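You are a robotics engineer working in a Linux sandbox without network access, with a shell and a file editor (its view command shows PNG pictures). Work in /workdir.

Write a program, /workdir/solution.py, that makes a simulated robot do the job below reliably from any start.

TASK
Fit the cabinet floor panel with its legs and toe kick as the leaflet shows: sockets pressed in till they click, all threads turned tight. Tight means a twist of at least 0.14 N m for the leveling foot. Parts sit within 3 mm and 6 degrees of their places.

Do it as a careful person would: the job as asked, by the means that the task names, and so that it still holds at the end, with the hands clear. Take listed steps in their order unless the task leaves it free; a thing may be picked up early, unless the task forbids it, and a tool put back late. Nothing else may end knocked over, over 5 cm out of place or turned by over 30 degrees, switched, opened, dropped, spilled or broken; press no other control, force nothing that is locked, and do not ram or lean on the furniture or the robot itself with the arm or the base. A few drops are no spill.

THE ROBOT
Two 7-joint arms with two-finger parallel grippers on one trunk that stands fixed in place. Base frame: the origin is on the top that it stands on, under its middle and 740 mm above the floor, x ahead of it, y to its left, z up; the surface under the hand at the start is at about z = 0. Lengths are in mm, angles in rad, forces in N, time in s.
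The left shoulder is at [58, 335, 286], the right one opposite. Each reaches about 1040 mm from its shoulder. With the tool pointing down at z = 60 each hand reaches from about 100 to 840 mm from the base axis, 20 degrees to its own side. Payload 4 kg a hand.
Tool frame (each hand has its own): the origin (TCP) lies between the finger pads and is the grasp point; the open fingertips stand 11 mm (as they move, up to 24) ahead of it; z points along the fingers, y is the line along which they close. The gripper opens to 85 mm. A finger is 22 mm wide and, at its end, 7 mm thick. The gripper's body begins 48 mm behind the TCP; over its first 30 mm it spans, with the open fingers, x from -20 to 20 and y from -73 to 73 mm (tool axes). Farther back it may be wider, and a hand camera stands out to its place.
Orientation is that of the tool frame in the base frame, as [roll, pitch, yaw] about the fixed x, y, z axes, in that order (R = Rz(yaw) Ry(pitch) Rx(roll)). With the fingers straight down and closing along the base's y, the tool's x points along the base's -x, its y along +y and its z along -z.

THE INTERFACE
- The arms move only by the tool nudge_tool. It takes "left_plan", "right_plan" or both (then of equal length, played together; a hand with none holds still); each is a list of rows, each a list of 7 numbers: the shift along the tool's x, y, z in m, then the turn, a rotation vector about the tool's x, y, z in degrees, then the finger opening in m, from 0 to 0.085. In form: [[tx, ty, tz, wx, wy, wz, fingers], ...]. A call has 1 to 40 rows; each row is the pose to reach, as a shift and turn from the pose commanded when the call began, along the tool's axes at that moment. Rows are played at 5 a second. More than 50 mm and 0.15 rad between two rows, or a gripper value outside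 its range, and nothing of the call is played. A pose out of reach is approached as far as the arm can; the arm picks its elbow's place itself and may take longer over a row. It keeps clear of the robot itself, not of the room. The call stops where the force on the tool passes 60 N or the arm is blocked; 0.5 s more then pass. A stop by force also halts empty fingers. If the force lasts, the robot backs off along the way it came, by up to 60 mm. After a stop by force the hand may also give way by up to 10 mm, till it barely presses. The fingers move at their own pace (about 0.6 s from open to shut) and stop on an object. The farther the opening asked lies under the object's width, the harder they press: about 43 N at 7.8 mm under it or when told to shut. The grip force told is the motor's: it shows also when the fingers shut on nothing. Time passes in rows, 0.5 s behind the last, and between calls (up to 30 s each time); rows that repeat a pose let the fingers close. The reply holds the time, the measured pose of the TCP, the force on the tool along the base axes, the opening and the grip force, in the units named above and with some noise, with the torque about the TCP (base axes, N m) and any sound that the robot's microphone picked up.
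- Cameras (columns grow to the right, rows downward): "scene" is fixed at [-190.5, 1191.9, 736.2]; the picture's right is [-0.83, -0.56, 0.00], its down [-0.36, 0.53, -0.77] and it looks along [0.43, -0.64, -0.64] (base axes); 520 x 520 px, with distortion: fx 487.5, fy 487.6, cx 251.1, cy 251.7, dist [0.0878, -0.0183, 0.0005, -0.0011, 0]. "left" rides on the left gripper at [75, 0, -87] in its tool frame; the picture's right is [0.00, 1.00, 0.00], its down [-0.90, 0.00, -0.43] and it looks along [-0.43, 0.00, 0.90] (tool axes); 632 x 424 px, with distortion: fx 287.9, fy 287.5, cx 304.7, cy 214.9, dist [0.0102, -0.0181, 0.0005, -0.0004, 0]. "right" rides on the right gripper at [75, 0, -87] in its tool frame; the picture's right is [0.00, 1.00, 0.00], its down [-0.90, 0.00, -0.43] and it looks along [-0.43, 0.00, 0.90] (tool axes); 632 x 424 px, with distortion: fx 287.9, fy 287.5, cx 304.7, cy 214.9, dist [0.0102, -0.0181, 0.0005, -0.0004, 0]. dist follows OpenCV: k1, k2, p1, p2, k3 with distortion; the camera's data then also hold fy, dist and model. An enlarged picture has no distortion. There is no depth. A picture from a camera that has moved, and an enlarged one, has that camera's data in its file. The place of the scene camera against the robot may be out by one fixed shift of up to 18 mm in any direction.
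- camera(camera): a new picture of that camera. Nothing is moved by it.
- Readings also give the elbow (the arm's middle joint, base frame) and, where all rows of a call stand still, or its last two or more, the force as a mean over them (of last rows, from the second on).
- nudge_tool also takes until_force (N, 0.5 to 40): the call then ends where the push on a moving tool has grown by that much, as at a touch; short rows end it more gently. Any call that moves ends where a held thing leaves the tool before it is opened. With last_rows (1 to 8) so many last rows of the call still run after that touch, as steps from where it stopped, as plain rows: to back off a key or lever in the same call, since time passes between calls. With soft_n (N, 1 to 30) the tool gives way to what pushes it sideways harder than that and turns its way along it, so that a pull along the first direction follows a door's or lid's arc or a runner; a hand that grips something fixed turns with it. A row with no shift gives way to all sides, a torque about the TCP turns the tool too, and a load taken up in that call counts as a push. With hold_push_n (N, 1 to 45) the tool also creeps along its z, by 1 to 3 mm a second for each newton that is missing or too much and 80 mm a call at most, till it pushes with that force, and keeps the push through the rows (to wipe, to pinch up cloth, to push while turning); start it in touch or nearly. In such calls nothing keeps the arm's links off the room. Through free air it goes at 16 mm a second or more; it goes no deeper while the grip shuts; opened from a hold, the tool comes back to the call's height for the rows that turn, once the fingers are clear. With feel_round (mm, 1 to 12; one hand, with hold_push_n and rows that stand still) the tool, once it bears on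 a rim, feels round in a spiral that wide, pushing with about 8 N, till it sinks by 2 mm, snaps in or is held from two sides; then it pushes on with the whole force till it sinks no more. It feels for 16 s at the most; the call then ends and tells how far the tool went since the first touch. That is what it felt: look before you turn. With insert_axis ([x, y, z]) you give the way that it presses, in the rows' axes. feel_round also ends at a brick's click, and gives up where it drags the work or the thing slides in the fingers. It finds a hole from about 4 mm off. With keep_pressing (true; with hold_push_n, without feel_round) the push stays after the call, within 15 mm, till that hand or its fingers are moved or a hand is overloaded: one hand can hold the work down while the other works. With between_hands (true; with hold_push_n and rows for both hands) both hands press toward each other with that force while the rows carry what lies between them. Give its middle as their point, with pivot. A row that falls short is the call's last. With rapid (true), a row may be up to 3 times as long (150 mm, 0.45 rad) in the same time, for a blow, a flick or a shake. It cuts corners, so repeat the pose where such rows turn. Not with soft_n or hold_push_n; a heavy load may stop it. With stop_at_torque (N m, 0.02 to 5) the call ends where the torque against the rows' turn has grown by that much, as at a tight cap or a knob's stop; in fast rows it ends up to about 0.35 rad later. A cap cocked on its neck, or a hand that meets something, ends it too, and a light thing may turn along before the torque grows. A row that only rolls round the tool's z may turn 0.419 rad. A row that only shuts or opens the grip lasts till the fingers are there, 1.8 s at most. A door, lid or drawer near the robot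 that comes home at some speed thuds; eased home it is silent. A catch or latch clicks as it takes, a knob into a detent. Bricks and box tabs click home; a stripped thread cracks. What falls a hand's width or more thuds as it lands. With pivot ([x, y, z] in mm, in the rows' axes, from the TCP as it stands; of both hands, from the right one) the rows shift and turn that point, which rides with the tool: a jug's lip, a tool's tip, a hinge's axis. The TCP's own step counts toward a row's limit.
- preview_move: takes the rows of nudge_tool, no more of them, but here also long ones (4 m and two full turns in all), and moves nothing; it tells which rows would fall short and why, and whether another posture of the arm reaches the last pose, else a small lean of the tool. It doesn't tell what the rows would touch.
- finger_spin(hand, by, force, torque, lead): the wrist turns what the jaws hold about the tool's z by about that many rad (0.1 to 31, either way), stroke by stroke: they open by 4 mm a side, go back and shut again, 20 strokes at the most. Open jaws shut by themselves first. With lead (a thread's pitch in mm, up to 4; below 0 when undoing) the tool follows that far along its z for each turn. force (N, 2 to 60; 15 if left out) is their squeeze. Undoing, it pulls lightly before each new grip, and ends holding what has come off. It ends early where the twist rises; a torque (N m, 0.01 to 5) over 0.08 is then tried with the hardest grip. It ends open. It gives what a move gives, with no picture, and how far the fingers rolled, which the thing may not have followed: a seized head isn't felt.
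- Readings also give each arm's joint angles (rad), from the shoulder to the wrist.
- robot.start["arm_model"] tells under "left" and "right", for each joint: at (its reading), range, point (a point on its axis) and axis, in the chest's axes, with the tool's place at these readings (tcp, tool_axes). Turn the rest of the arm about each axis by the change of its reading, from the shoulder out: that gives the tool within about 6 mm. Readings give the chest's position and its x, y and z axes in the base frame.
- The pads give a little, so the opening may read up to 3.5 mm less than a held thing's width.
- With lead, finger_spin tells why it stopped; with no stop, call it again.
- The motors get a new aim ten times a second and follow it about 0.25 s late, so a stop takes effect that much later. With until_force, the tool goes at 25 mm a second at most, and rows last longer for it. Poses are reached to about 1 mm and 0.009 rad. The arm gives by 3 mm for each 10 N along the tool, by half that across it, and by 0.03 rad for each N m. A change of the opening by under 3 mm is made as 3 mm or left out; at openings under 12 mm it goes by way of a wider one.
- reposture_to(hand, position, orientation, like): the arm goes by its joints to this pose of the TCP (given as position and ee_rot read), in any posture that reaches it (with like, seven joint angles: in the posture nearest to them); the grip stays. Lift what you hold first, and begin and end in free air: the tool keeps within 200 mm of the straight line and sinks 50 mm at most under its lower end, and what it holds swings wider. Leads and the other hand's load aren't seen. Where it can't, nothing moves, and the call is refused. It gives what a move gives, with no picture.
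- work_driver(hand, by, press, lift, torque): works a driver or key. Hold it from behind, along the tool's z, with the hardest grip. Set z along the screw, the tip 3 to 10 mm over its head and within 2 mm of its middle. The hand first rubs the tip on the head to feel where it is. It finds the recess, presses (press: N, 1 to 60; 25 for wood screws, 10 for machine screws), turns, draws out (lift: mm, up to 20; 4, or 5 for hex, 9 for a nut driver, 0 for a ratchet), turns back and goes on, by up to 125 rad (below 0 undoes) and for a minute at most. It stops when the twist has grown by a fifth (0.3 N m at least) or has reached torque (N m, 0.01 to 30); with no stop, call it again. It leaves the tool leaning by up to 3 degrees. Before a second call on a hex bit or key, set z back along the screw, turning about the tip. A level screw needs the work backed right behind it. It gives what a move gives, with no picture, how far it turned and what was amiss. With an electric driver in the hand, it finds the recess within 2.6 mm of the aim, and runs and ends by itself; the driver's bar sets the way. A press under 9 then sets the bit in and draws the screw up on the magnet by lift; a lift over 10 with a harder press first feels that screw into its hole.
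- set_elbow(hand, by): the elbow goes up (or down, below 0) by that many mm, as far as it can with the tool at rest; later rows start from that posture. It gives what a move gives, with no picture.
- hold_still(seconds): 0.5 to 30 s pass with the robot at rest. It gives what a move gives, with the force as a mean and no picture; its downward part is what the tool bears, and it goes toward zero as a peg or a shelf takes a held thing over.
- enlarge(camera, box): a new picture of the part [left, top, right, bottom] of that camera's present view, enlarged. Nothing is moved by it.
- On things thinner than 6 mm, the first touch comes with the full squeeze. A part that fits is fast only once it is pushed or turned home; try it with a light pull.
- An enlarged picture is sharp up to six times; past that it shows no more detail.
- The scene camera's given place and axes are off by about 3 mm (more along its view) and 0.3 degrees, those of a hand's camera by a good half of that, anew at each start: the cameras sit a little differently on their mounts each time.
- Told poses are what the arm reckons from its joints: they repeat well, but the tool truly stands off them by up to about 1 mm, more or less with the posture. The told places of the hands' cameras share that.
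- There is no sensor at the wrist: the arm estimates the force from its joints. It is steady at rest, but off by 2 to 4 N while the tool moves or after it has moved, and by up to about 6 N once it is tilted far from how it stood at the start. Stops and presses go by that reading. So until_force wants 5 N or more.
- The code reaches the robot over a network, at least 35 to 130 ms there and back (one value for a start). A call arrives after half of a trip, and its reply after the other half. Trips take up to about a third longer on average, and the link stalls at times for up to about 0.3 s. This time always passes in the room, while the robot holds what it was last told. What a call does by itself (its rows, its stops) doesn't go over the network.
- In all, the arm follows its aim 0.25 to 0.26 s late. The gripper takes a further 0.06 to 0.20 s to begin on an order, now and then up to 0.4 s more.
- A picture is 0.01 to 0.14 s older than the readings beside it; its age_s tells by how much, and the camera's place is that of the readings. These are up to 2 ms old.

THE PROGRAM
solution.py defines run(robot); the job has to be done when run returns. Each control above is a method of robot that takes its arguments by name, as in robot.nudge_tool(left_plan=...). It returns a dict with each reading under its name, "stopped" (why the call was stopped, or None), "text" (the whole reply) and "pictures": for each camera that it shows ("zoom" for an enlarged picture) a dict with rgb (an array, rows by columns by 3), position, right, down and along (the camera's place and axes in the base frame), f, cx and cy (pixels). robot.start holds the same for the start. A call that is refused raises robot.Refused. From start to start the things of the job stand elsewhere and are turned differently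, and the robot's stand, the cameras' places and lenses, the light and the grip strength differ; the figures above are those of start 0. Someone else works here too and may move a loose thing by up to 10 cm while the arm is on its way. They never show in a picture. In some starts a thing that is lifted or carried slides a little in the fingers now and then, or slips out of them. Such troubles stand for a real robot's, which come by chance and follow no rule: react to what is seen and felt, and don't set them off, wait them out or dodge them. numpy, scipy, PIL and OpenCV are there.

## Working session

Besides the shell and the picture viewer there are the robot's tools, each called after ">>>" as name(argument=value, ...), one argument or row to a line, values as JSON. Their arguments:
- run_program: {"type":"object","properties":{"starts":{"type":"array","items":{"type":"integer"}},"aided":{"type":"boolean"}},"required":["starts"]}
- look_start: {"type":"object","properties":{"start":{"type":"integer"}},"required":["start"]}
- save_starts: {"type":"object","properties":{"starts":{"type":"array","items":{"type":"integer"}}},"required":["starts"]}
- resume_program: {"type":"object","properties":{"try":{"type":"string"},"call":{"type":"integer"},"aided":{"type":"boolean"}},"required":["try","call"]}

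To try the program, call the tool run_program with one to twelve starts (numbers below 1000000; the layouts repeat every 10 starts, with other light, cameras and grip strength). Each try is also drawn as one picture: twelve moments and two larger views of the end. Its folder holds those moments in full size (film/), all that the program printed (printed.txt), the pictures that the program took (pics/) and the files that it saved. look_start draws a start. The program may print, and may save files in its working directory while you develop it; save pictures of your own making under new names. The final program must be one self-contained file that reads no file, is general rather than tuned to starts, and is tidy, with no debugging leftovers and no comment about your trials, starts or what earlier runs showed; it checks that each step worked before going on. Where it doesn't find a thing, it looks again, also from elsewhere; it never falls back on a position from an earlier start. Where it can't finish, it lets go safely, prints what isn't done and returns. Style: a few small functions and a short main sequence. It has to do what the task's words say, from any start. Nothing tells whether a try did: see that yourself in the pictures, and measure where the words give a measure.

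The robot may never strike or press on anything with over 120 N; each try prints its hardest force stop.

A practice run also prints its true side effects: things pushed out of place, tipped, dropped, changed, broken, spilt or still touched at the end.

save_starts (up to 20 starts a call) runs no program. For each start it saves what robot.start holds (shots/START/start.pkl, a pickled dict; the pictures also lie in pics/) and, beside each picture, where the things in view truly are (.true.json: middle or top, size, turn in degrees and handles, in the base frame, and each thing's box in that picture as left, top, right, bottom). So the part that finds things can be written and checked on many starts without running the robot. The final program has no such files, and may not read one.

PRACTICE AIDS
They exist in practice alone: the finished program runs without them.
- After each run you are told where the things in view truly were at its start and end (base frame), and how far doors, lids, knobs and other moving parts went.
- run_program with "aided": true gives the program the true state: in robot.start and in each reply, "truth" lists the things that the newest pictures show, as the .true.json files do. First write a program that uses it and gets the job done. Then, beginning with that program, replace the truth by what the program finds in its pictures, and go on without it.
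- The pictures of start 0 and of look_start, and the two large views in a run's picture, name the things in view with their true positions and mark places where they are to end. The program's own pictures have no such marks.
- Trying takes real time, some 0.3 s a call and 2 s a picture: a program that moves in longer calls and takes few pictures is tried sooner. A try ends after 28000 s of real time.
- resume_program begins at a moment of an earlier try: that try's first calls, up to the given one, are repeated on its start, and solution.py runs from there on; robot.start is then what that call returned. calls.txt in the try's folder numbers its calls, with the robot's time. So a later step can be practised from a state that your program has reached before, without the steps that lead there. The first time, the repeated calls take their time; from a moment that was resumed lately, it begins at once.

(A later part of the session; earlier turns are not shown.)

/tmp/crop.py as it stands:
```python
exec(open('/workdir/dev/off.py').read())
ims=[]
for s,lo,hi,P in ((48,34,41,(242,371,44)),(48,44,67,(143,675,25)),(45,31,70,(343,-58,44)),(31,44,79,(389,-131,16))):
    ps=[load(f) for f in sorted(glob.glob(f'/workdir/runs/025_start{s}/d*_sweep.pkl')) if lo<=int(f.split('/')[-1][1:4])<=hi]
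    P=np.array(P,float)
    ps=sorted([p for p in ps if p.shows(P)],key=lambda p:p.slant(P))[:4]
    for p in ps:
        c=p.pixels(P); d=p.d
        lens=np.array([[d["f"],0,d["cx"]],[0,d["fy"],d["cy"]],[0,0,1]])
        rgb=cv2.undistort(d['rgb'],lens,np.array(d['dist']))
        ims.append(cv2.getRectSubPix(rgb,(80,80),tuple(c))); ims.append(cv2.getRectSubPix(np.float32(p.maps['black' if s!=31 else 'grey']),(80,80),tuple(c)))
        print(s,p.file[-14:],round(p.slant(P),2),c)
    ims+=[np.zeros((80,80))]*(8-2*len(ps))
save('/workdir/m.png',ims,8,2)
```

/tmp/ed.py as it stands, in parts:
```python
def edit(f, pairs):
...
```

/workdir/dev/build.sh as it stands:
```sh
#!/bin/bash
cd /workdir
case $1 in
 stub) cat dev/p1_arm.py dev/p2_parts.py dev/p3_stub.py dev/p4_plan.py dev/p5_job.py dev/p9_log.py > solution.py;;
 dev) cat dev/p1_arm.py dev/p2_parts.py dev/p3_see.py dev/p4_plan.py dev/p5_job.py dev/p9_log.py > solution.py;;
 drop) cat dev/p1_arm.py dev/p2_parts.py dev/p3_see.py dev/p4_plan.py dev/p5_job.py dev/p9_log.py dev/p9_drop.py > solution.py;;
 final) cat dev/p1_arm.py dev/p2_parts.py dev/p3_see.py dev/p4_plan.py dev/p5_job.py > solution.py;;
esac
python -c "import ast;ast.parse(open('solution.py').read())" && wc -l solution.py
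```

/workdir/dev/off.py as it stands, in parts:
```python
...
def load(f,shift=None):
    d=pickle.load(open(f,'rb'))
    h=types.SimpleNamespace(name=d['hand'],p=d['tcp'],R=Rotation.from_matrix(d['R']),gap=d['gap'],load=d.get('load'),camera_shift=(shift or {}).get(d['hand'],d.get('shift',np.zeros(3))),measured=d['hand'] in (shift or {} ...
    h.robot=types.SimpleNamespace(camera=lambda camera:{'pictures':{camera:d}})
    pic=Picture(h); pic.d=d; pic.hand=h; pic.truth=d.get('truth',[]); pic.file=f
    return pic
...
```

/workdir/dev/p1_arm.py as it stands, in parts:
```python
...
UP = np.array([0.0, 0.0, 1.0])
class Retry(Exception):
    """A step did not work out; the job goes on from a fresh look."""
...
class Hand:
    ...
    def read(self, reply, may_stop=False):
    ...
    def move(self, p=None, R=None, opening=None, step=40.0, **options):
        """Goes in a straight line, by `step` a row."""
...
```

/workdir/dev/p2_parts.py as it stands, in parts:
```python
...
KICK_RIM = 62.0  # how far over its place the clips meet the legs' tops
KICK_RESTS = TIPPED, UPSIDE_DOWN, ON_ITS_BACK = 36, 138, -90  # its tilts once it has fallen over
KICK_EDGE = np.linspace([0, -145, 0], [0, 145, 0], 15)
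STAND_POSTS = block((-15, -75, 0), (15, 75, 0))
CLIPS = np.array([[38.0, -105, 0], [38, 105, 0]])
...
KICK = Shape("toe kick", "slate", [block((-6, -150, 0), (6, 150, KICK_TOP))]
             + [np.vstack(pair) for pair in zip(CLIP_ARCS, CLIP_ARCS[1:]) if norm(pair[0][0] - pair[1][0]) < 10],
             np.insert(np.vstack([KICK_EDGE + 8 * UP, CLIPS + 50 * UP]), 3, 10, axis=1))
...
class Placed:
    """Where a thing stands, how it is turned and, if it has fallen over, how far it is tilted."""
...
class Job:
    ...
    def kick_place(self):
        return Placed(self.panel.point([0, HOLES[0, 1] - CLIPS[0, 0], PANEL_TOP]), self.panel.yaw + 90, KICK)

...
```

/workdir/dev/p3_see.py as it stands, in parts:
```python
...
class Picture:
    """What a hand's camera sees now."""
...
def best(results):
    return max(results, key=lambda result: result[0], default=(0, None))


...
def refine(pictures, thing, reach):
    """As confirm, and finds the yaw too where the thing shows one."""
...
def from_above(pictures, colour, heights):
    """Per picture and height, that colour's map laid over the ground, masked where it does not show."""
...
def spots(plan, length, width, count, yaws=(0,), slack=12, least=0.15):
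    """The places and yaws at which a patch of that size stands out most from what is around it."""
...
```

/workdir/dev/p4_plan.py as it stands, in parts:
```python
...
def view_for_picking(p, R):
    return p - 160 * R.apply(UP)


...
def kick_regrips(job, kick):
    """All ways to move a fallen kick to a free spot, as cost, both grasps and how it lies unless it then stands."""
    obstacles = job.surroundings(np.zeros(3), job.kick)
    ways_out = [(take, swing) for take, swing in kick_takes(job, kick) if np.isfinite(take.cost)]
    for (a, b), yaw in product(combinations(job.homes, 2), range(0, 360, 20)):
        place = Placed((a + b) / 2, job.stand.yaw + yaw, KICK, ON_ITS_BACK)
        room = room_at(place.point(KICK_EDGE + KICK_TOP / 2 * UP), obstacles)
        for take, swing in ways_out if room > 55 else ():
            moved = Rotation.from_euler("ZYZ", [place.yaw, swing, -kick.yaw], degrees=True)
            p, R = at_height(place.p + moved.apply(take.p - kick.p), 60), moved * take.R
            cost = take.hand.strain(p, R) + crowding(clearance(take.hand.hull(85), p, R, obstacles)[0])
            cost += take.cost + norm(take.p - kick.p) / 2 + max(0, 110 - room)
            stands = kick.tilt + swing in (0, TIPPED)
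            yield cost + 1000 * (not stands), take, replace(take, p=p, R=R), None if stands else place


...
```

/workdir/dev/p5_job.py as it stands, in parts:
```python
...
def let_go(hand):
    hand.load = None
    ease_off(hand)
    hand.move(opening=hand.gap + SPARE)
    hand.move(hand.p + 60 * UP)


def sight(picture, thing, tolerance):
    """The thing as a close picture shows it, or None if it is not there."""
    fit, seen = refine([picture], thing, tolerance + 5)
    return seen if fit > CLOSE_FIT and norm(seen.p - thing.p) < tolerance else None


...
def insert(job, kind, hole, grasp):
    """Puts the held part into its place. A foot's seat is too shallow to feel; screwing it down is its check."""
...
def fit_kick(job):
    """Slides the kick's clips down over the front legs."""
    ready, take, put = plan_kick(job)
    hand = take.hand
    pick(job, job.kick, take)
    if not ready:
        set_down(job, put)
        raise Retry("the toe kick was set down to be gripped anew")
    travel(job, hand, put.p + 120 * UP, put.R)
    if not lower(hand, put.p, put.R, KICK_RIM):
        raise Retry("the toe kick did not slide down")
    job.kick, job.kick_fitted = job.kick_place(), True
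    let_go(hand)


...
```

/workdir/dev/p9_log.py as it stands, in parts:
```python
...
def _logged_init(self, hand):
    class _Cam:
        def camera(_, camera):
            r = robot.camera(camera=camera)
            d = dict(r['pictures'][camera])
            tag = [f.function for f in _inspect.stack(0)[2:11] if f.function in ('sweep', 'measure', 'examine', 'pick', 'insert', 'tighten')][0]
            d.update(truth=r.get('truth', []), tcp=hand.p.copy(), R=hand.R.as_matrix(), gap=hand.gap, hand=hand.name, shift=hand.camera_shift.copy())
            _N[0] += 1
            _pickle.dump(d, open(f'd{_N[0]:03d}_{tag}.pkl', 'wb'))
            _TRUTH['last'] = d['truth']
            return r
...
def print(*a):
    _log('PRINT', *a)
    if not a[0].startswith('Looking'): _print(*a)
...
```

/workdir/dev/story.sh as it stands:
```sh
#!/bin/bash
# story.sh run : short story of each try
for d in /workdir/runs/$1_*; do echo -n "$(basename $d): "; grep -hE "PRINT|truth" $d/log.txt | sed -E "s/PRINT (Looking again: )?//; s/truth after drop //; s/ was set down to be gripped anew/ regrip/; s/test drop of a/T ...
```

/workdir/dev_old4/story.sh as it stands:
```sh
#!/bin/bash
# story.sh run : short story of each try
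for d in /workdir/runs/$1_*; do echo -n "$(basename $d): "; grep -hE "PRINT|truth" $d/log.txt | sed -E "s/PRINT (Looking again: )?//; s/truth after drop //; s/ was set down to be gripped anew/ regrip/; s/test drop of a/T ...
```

```bash
cd /workdir; ls runs | tail -12; dev/story.sh 029 500; d=$(ls -d runs/029_*42*); tail -25 $d/log.txt | cut -c1-220
```

```text
028_start45
028_start48
029_start35
029_start38
029_start39
029_start40
029_start41
029_start42
029_start43
029_start44
029_start46
029_start47
029_start35: [354] [(kick, [388, 37, 46], 35)] [354] TD toe kick. [432] the toe kick regrip. [514] Not done: 4 x foot to fit, 4 x foot to tighten. 

029_start38: [332] [(kick, [319, 451, 46], 35)] [332] TD toe kick. [415] Not done: 4 x foot to fit, 4 x foot to tighten. 

029_start39: [390] [(kick, [298, 75, 53], 25)] [390] TD toe kick. [468] the toe kick regrip. [594] Not done: 4 x foot to fit, 4 x foot to tighten. 

029_start40: [157] socket moved?. [321] SLIP. [442] leg regrip. [567] leg regrip. [677] leg regrip. [863] [(kick, [211, 607, 59], 14)] [863] TD toe kick. [963] Giving up: the toe kick is out of reach. [970] Not done: 4 x foot to fit, the toe kick to fit, 4 x foot to tighten. 

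029_start41: [285] SLIP. [385] leg regrip. [500] leg regrip. [650] [(kick, [325, 252, 58], 24)] [650] TD toe kick. [781] Giving up: the toe kick is nowhere to be seen. [792] Not done: 4 x foot to fit, the toe kick to fit, 4 x foot to tighten. 

029_start42: [353] [(kick, [344, 90, 74], 27)] [353] TD toe kick. [451] Not done: 4 x foot to fit, 4 x foot to tighten. 

029_start43: [111] socket moved?. [460] [(kick, [371, 87, 63], 70)] [460] TD toe kick. [527] SLIP. [583] the right arm found no way. [660] the toe kick regrip. [734] the toe kick regrip. [857] the toe kick regrip. [935] the toe kick regrip. [1029] the toe kick regrip. [1118] Not done: 4 x foot to fit, 4 x foot to tighten. 

029_start44: [343] [(kick, [256, -39, 49], 90)] [343] TD toe kick. [419] the left arm found no way. [517] the toe kick regrip. [607] Not done: 4 x foot to fit, 4 x foot to tighten. 

029_start46: [355] [(kick, [240, 227, 49], 90)] [355] TD toe kick. [474] the toe kick regrip. [549] the toe kick regrip. [633] Not done: 4 x foot to fit, 4 x foot to tighten. 

029_start47: [350] [(kick, [318, 277, 74], 31)] [350] TD toe kick. [424] the toe kick regrip. [548] Not done: 4 x foot to fit, 4 x foot to tighten. 

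[299] refine d031 0.94 leg[ 211.1 -222.9   -0. ] moved [-1.1 -2. ]
[301] refine d032 0.93 leg[ 211.2 -222.8    0. ] moved [0.1 0.1]
[310] refine d033 0.90 socket[394.6  98.7   8. ] moved [ 0.6 -0. ]
[315] lower True off [ 0.6 -0.1  2.1]
[317] plan_part leg[471.9  27.5   0. ] left yaw -225 lean 0 w32 cost 4.6 -> 1 [ 249.5 -109.   100. ] left yaw -240 lean 0 w32 cost 0.0
[321] refine d034 0.93 leg[470.2  27.3  -0. ] moved [-1.7 -0.3]
[323] refine d035 0.88 leg[470.9  27.3  -0. ] moved [0.7 0.1]
[331] refine d036 0.88 socket[ 249.7 -109.3    8. ] moved [ 0.3 -0.3]
[335] lower True off [-0.  -0.3  0. ]
[337] plan_kick True [350.9 177.6  87. ] left yaw -180 lean 0 w12 cost 3.1 -> [213.6  -3.8 103. ] left yaw 89 lean 0 w12 cost 0.2
[337] plan_kick True [350.9 177.6  87. ] left yaw -180 lean 0 w12 cost 3.1 -> [213.6  -3.8 103. ] left yaw 89 lean 0 w12 cost 0.2
[342] refine d037 0.70 toe kick[349.6 175.8   3. ] yaw 90.0 tilt 0.0 moved [-1.4 -1.7]
[344] refine d038 0.73 toe kick[349.  175.9   3. ] yaw 90.0 tilt 0.0 moved [-0.6  0.1]
[353] DROP toe kick [300.4 111.5 230.3]
[353] truth after drop [('toe kick', [344, 90, 74], 27)]
[353] PRINT Looking again: test drop of a toe kick.
[400] find_kick toe kick[321.9  72.1  19. ] yaw 226.0 tilt 36
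[400] guess_parts d046 
[400] find_parts 4 missing []
[400] plan_kick True [315.6  65.6  93.2] right yaw -224 lean 0 w38 cost 10.0 -> [213.6  -3.8 103. ] right yaw -91 lean 0 w12 cost 1.7
[400] plan_kick True [315.6  65.6  93.2] right yaw -224 lean 0 w38 cost 10.0 -> [213.6  -3.8 103. ] right yaw -91 lean 0 w12 cost 1.7
[418] refine d047 0.33 toe kick[313.6  73.8  19. ] yaw 223.5 tilt 36 moved [-8.3  1.7]
[419] refine d048 0.34 toe kick[311.8  75.   19. ] yaw 223.5 tilt 36 moved [-10.1   2.9]
[440] lower True off [-0.5  0.1 -1.5]
[451] PRINT Not done: 4 x foot to fit, 4 x foot to tighten.
```

```bash
cd /workdir; cat dev/ed.py; ls dev; cat dev/offkick.py; grep -E "find_kick|truth" runs/029_start4[01]/log.txt | tail -12 | cut -c1-200; ls runs/029_start40 | tail -30 | tr '\n' ' '
```

```text
def edit(f, pairs):
    f='/workdir/dev/'+f
    s = open(f).read()
    for a, b in pairs:
        if isinstance(a, tuple):
            i = s.index(a[0]); j = s.index(a[1], i) if a[1] else len(s)
            s = s[:i] + b + s[j:]
        else:
            assert s.count(a) == 1, (f, a, s.count(a))
            s = s.replace(a, b)
    open(f, 'w').write(s)
base.py
build.sh
crop.py
ed.py
layout0.pkl
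layout1.pkl
layout2.pkl
layout3.pkl
layout4.pkl
layout5.pkl
layout6.pkl
layout7.pkl
layout8.pkl
layout9.pkl
mont.py
off.py
offdrop.py
offexam.py
offkick.py
offkick2.py
offkick3.py
offleg.py
offplan.py
offsurvey.py
p1_arm.py
p2_parts.py
p3_see.py
p3_stub.py
p4_plan.py
p5_job.py
p9_drop.py
p9_log.py
plotcase.py
plotlay.py
rect.py
showpk.py
stats.py
story.sh
t1.py
x_tilt.py
import sys; part=int(sys.argv[1]); sys.argv=['x']
exec(open('/workdir/dev/off.py').read())
CASES=[('027_start37',182),('028_start45',142),('028_start32',118),('028_start33',164),('028_start34',154),('028_start39',152),('028_start37',144)]
for d in ('027_start31','027_start36','027_start48','026_start31'):
    L=open(f'/workdir/runs/{d}/log.txt').read()
    CASES+=[(d,int(n)) for n in re.findall(r'find_kick [^\n]*tilt 36\n[^\n]*guess_parts d(\d+)',L)]
def settle(ps,k):
    fit,k=refine(ps,k,20)
    for dt,dz in ((12,10),(8,8),(4,5)):
        for ch in ('t','z'):
            alts=[replace(k,tilt=k.tilt+s*dt) if ch=='t' else replace(k,p=k.p+s*dz*UP) for s in (-1,1)]
            fit,k=best([(fit,k)]+[confirm(ps,a,12) for a in alts if a.p[2]>=0])
    return refine(ps,k,4)
for d,n in CASES[part::2]:
    ps=[load(glob.glob(f'/workdir/runs/{d}/d{k:03d}_*')[0]) for k in range(n-7,n+1)]
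    t=[t for p in ps for t in p.truth if t['name']=='toe kick'][0]
    plan=from_above(ps,'slate',[38]).min(0).filled(0); sp=spots(plan,300,55,3,range(0,180,5))
    p,yaw=min(sp,key=lambda s:norm(s[0][:2]-t['centre'][:2]))
    out=f"{d[:3]}_{d[-2:]} true z{t['centre'][2]:.0f} t{t['tilt']} spot{norm(p[:2]-t['centre'][:2]):.0f}: "
    for tilt in (36,138,-90):
        f0=best(refine(ps,Placed(p,yaw+s,KICK,tilt),20) for s in(-90,90))[0]
        f,k=best(settle(ps,Placed(p+z*UP,yaw+s,KICK,tilt)) for s in(-90,90) for z in (0,19))
        out+=f'[{tilt}: {f0:.2f} > {f:.2f} t{k.tilt} z{k.p[2]:.0f} y{k.yaw%360:.0f}] '
    print(out,flush=True)
runs/029_start40/log.txt:[718] find_kick toe kick[300.4 724.1   3. ] yaw 90.0 tilt 0.0
runs/029_start40/log.txt:[863] truth after drop [('toe kick', [211, 607, 59], 14)]
runs/029_start40/log.txt:[908] find_kick None
runs/029_start40/log.txt:[943] find_kick toe kick[  191.6 -1124.6     3. ] yaw 180.5 tilt 0.0
runs/029_start41/log.txt:[56] find_kick toe kick[349.4 277.3   3. ] yaw 90.0 tilt 0.0
runs/029_start41/log.txt:[322] find_kick toe kick[349.4 274.3   3. ] yaw 90.0 tilt 0.0
runs/029_start41/log.txt:[431] find_kick toe kick[349.7 274.4   3. ] yaw 90.0 tilt 0.0
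runs/029_start41/log.txt:[534] find_kick toe kick[349.3 274.5   3. ] yaw 90.0 tilt 0.0
runs/029_start41/log.txt:[650] truth after drop [('toe kick', [325, 252, 58], 24)]
runs/029_start41/log.txt:[696] find_kick None
runs/029_start41/log.txt:[736] find_kick None
runs/029_start41/log.txt:[781] find_kick None
d100_pick.pkl d101_pick.pkl d102_insert.pkl d103_pick.pkl d104_pick.pkl d105_sweep.pkl d106_sweep.pkl d107_sweep.pkl d108_sweep.pkl d109_sweep.pkl d110_sweep.pkl d111_sweep.pkl d112_sweep.pkl d113_sweep.pkl d114_sweep.pkl d115_sweep.pkl d116_sweep.pkl d117_sweep.pkl d118_sweep.pkl d119_sweep.pkl d120_sweep.pkl d121_measure.pkl d122_measure.pkl film film.png log.txt moves.txt pics printed.txt solution.py 
```

```bash
cd /workdir; cat dev/off.py; cat dev/crop.py; ls runs/029_start41 | grep sweep | tail -26 | tr '\n' ' '; python dev/crop.py 029 40:109,110,111,112 2>&1 | tail -3
```

```text
"""offline harness"""
import sys,glob,pickle,time,types,re
sys.path.insert(0,'/workdir/dev')
src=''.join(open(f'/workdir/dev/{p}.py').read() for p in ('p1_arm','p2_parts','p3_see'))
exec(compile(src,'sol','exec'))
np.set_printoptions(precision=2,suppress=True,linewidth=200)
NAMES={'leg socket':SOCKET,'cabinet leg':LEG,'leveling foot':FOOT}
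RUNS=sorted(glob.glob('/workdir/runs/022_*'))+['/workdir/runs/'+r for r in('021_start20','021_start23','021_start28','020_start3')]
def load(f,shift=None):
    d=pickle.load(open(f,'rb'))
    h=types.SimpleNamespace(name=d['hand'],p=d['tcp'],R=Rotation.from_matrix(d['R']),gap=d['gap'],load=d.get('load'),camera_shift=(shift or {}).get(d['hand'],d.get('shift',np.zeros(3))),measured=d['hand'] in (shift or {}))
    h.robot=types.SimpleNamespace(camera=lambda camera:{'pictures':{camera:d}})
    pic=Picture(h); pic.d=d; pic.hand=h; pic.truth=d.get('truth',[]); pic.file=f
    return pic
def bottom(t): return np.array([*t['centre'][:2],t['foot_top_z'][0]],float)
def kick_of(t): return Placed(bottom(t)-turn(t['yaw']).apply([0,24.3,0]),t['yaw'],KICK)
def save(name,ims,cols,sc=1):
    ims=[(np.dstack([i]*3)*255).clip(0,255).astype(np.uint8) if i.ndim==2 else (i*255).clip(0,255).astype(np.uint8) if i.dtype!=np.uint8 else i for i in ims]
    if sc!=1: ims=[cv2.resize(i,None,fx=sc,fy=sc,interpolation=cv2.INTER_AREA if sc<1 else cv2.INTER_NEAREST) for i in ims]
    H=max(i.shape[0] for i in ims)+2;W=max(i.shape[1] for i in ims)+2
    o=np.full((H*((len(ims)+cols-1)//cols),W*cols,3),90,np.uint8)
    for k,i in enumerate(ims): o[H*(k//cols):H*(k//cols)+i.shape[0],W*(k%cols):W*(k%cols)+i.shape[1]]=i
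    cv2.imwrite(name,o[...,::-1])
# crop.py run name start:n,n,... : crops around the tilted part
exec(open('/workdir/dev/off.py').read())
ims=[]
for a in sys.argv[2:]:
    s,ns=a.split(':')
    for n in map(int,ns.split(',')):
        f=glob.glob(f'/workdir/runs/{sys.argv[1]}_start{s}/d{n:03d}_*')[0]; p=load(f)
        ts=sorted([t for t in p.truth if t['name'] in NAMES or t['name']=='toe kick'],key=lambda t:(t['tilt']<5,norm(p.hand.p[:2]-t['centre'][:2])))
        t=ts[0]; c=p.pixels(np.array(t['centre']))
        print(s,n,t['name'],t['centre'],t['yaw'],t['tilt'],t['foot_top_z'])
        w=400 if t['name']=='toe kick' else 140
        ims.append(cv2.resize(cv2.getRectSubPix(p.d['rgb'],(w,w),tuple(map(float,c))),(280,280),interpolation=cv2.INTER_CUBIC))
save('/workdir/m.png',ims,4)
d060_sweep.pkl d061_sweep.pkl d075_sweep.pkl d076_sweep.pkl d077_sweep.pkl d078_sweep.pkl d079_sweep.pkl d080_sweep.pkl d081_sweep.pkl d082_sweep.pkl d083_sweep.pkl d084_sweep.pkl d085_sweep.pkl d086_sweep.pkl d087_sweep.pkl d088_sweep.pkl d089_sweep.pkl d090_sweep.pkl d091_sweep.pkl d092_sweep.pkl d093_sweep.pkl d094_sweep.pkl d095_sweep.pkl d096_sweep.pkl d097_sweep.pkl d098_sweep.pkl 40 110 toe kick [211.0, 607.0, 59.0] -47.0 14 [7.0, 111.0]
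40 111 toe kick [211.0, 607.0, 59.0] -47.0 14 [7.0, 111.0]
40 112 toe kick [211.0, 607.0, 59.0] -47.0 14 [7.0, 111.0]
```

```bash
cd /workdir; python dev/crop.py 029 40:110,111,112,119 41:79,80,88,96 2>&1 | tail -8
```

```text
40 110 toe kick [211.0, 607.0, 59.0] -47.0 14 [7.0, 111.0]
40 111 toe kick [211.0, 607.0, 59.0] -47.0 14 [7.0, 111.0]
40 112 toe kick [211.0, 607.0, 59.0] -47.0 14 [7.0, 111.0]
40 119 toe kick [211.0, 607.0, 59.0] -47.0 14 [7.0, 111.0]
41 79 toe kick [325.0, 252.0, 58.0] -51.0 24 [-18.0, 134.0]
41 80 toe kick [325.0, 252.0, 58.0] -51.0 24 [-18.0, 134.0]
41 88 toe kick [325.0, 252.0, 58.0] -51.0 24 [-18.0, 134.0]
41 96 toe kick [325.0, 252.0, 58.0] -51.0 24 [-18.0, 134.0]
```

View /workdir/m.png

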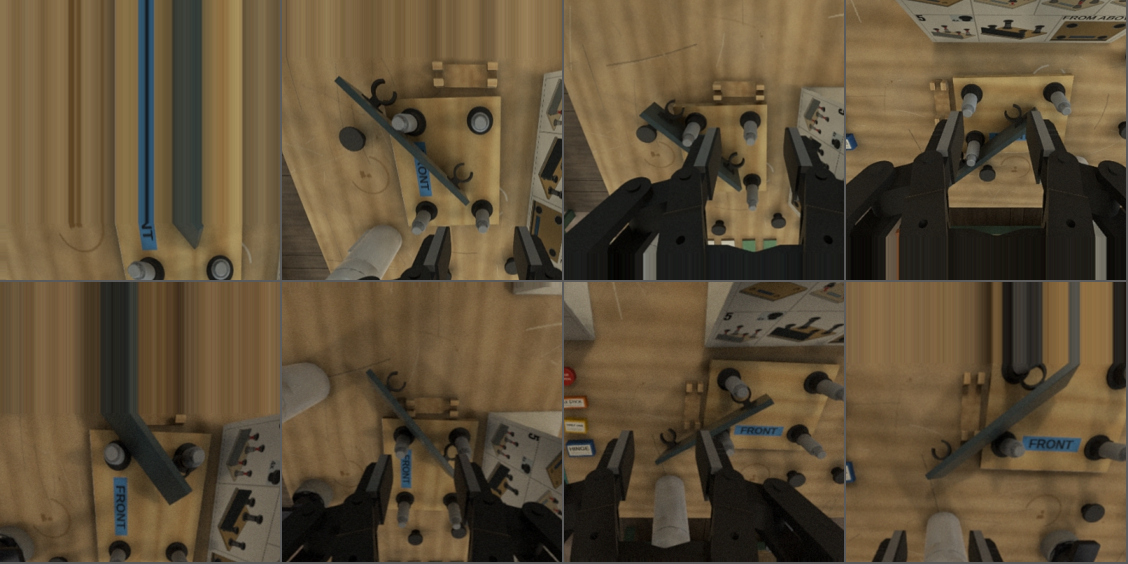

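```bash
cd /workdir; cat > dev/offkick4.py <<'E'
import sys; sys.argv=['x']
exec(open('/workdir/dev/off.py').read())
CASES=[('029_start40',112),('029_start41',82),('029_start42',46)]
for d,n in CASES:
    ps=[load(glob.glob(f'/workdir/runs/{d}/d{k:03d}_*')[0]) for k in range(n-7,n+1)]
    t=[t for p in ps for t in p.truth if t['name']=='toe kick'][0]
    print(d,t['centre'],t['yaw'],t['tilt'])
    for hs,w in (([25,55,85],12),([38],55),([55],30)):
        plan=from_above(ps,'slate',hs).min(0).filled(0); sp=spots(plan,300,w,3,range(0,180,5))
        print(' ',hs,[(s[0][:2].round(),s[1]) for s in sp])
        if not sp: continue
        p,yaw=min(sp,key=lambda s:norm(s[0][:2]-t['centre'][:2]))
        out='    '
        for tilt in (-15,0,15,36):
          for z in (3,19):
            f,k=best(refine(ps,Placed(p+z*UP,yaw+s,KICK,tilt),20) for s in(-90,90))
            out+=f'[{tilt},{z}: {f:.2f} y{k.yaw%360:.0f}] '
        print(out,flush=True)
E
python dev/offkick4.py
```

```text
029_start40 [211.0, 607.0, 59.0] -47.0 14
  [25, 55, 85] [(array([-60.,   4.]), 0), (array([736., 980.]), 0), (array([736., 932.]), 0)]
    [-15,3: 0.29 y91] [-15,19: 0.29 y268] [0,3: 0.32 y274] [0,19: 0.30 y274] [15,3: 0.29 y90] [15,19: 0.28 y270] [36,3: 0.31 y90] [36,19: 0.32 y269] 
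  [38] [(array([196., 592.]), 130), (array([192., 524.]), 90), (array([248., 540.]), 130)]
    [-15,3: 0.53 y223] [-15,19: 0.51 y223] [0,3: 0.39 y42] [0,19: 0.37 y43] [15,3: 0.59 y43] [15,19: 0.72 y43] [36,3: 0.39 y42] [36,19: 0.37 y43] 
  [55] [(array([196., 584.]), 130), (array([-60.,   0.]), 0), (array([204., 524.]), 90)]
    [-15,3: 0.53 y223] [-15,19: 0.52 y223] [0,3: 0.38 y43] [0,19: 0.37 y43] [15,3: 0.59 y43] [15,19: 0.72 y43] [36,3: 0.39 y42] [36,19: 0.37 y43] 
029_start41 [325.0, 252.0, 58.0] -51.0 24
  [25, 55, 85] [(array([-60.,  -8.]), 0), (array([268., 292.]), 125), (array([300., 248.]), 125)]
    [-15,3: 0.37 y217] [-15,19: 0.38 y218] [0,3: 0.32 y36] [0,19: 0.32 y40] [15,3: 0.46 y39] [15,19: 0.47 y40] [36,3: 0.37 y40] [36,19: 0.37 y40] 
  [38] [(array([308., 248.]), 130), (array([404., 200.]), 0), (array([-4., -8.]), 165)]
    [-15,3: 0.38 y217] [-15,19: 0.38 y217] [0,3: 0.29 y218] [0,19: 0.31 y44] [15,3: 0.46 y39] [15,19: 0.47 y40] [36,3: 0.37 y40] [36,19: 0.37 y40] 
  [55] [(array([304., 240.]), 125), (array([ 680., -392.]), 90), (array([ 680., -416.]), 90)]
    [-15,3: 0.37 y217] [-15,19: 0.38 y217] [0,3: 0.32 y37] [0,19: 0.32 y40] [15,3: 0.46 y39] [15,19: 0.47 y39] [36,3: 0.37 y40] [36,19: 0.37 y40] 
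029_start42 [344.0, 90.0, 74.0] -46.0 27
  [25, 55, 85] [(array([-60.,   8.]), 5), (array([ 736., -960.]), 0), (array([320.,  84.]), 140)]
    [-15,3: 0.55 y45] [-15,19: 0.62 y44] [0,3: 0.44 y44] [0,19: 0.43 y44] [15,3: 0.56 y224] [15,19: 0.41 y44] [36,3: 0.54 y224] [36,19: 0.48 y224] 
  [38] [(array([316.,  76.]), 135), (array([-60.,  -4.]), 5), (array([636., 648.]), 90)]
    [-15,3: 0.55 y44] [-15,19: 0.63 y44] [0,3: 0.44 y44] [0,19: 0.42 y43] [15,3: 0.56 y224] [15,19: 0.46 y225] [36,3: 0.54 y224] [36,19: 0.48 y226] 
  [55] [(array([316.,  80.]), 140), (array([736., 508.]), 170), (array([712., 512.]), 170)]
    [-15,3: 0.55 y44] [-15,19: 0.63 y44] [0,3: 0.40 y224] [0,19: 0.44 y44] [15,3: 0.56 y224] [15,19: 0.39 y224] [36,3: 0.54 y225] [36,19: 0.48 y224] 
```

```bash
cd /workdir; mkdir -p dev_old5 && cp dev/p*.py dev_old5/; cat > /tmp/e.py <<'E'
import sys; sys.path.insert(0,'/workdir/dev')
from ed import edit
edit('p2_parts.py',[("""KICK_RESTS = TIPPED, UPSIDE_DOWN, ON_ITS_BACK = 36, 138, -90  # its tilts once it has fallen over
""","""TIPPED, UPSIDE_DOWN, ON_ITS_BACK = 36, 138, -90  # its tilts once it has fallen over
KICK_RESTS = (-18, 0, 18, TIPPED, UPSIDE_DOWN, ON_ITS_BACK)  # it may also stand or lean somewhere
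""")])
edit('p4_plan.py',[("stands = kick.tilt + swing in (0, TIPPED)","stands = abs(kick.tilt + swing) <= TIPPED")])
edit('p5_job.py',[("""    job.kick, job.kick_fitted = job.kick_place(), True
    let_go(hand)
""","""    job.kick = job.kick_place()
    let_go(hand)
    hand.move(view_for_picking(put.p, put.R))
    if not sight(Picture(hand), job.kick, 6):
        raise Retry("the toe kick is not in its place")
    job.kick_fitted = True
""")])
edit('p9_log.py',[("'pick', 'insert', 'tighten')","'pick', 'insert', 'tighten', 'fit_kick')")])
E
python /tmp/e.py; grep -n "KICK_RESTS\|TIPPED" dev/p[2-5]*.py | grep -v stub; dev/build.sh drop
```

```text
dev/p2_parts.py:55:TIPPED, UPSIDE_DOWN, ON_ITS_BACK = 36, 138, -90  # its tilts once it has fallen over
dev/p2_parts.py:56:KICK_RESTS = (-18, 0, 18, TIPPED, UPSIDE_DOWN, ON_ITS_BACK)  # it may also stand or lean somewhere
dev/p3_see.py:213:        guesses += [Placed(job.ground(p), yaw, KICK, tilt) for p, yaw in lines([38], 55) for tilt in KICK_RESTS]
dev/p4_plan.py:198:            stands = abs(kick.tilt + swing) <= TIPPED
dev/p4_plan.py:217:    if np.isfinite(cost) and job.kick.tilt in (0, TIPPED):
1313 solution.py
```

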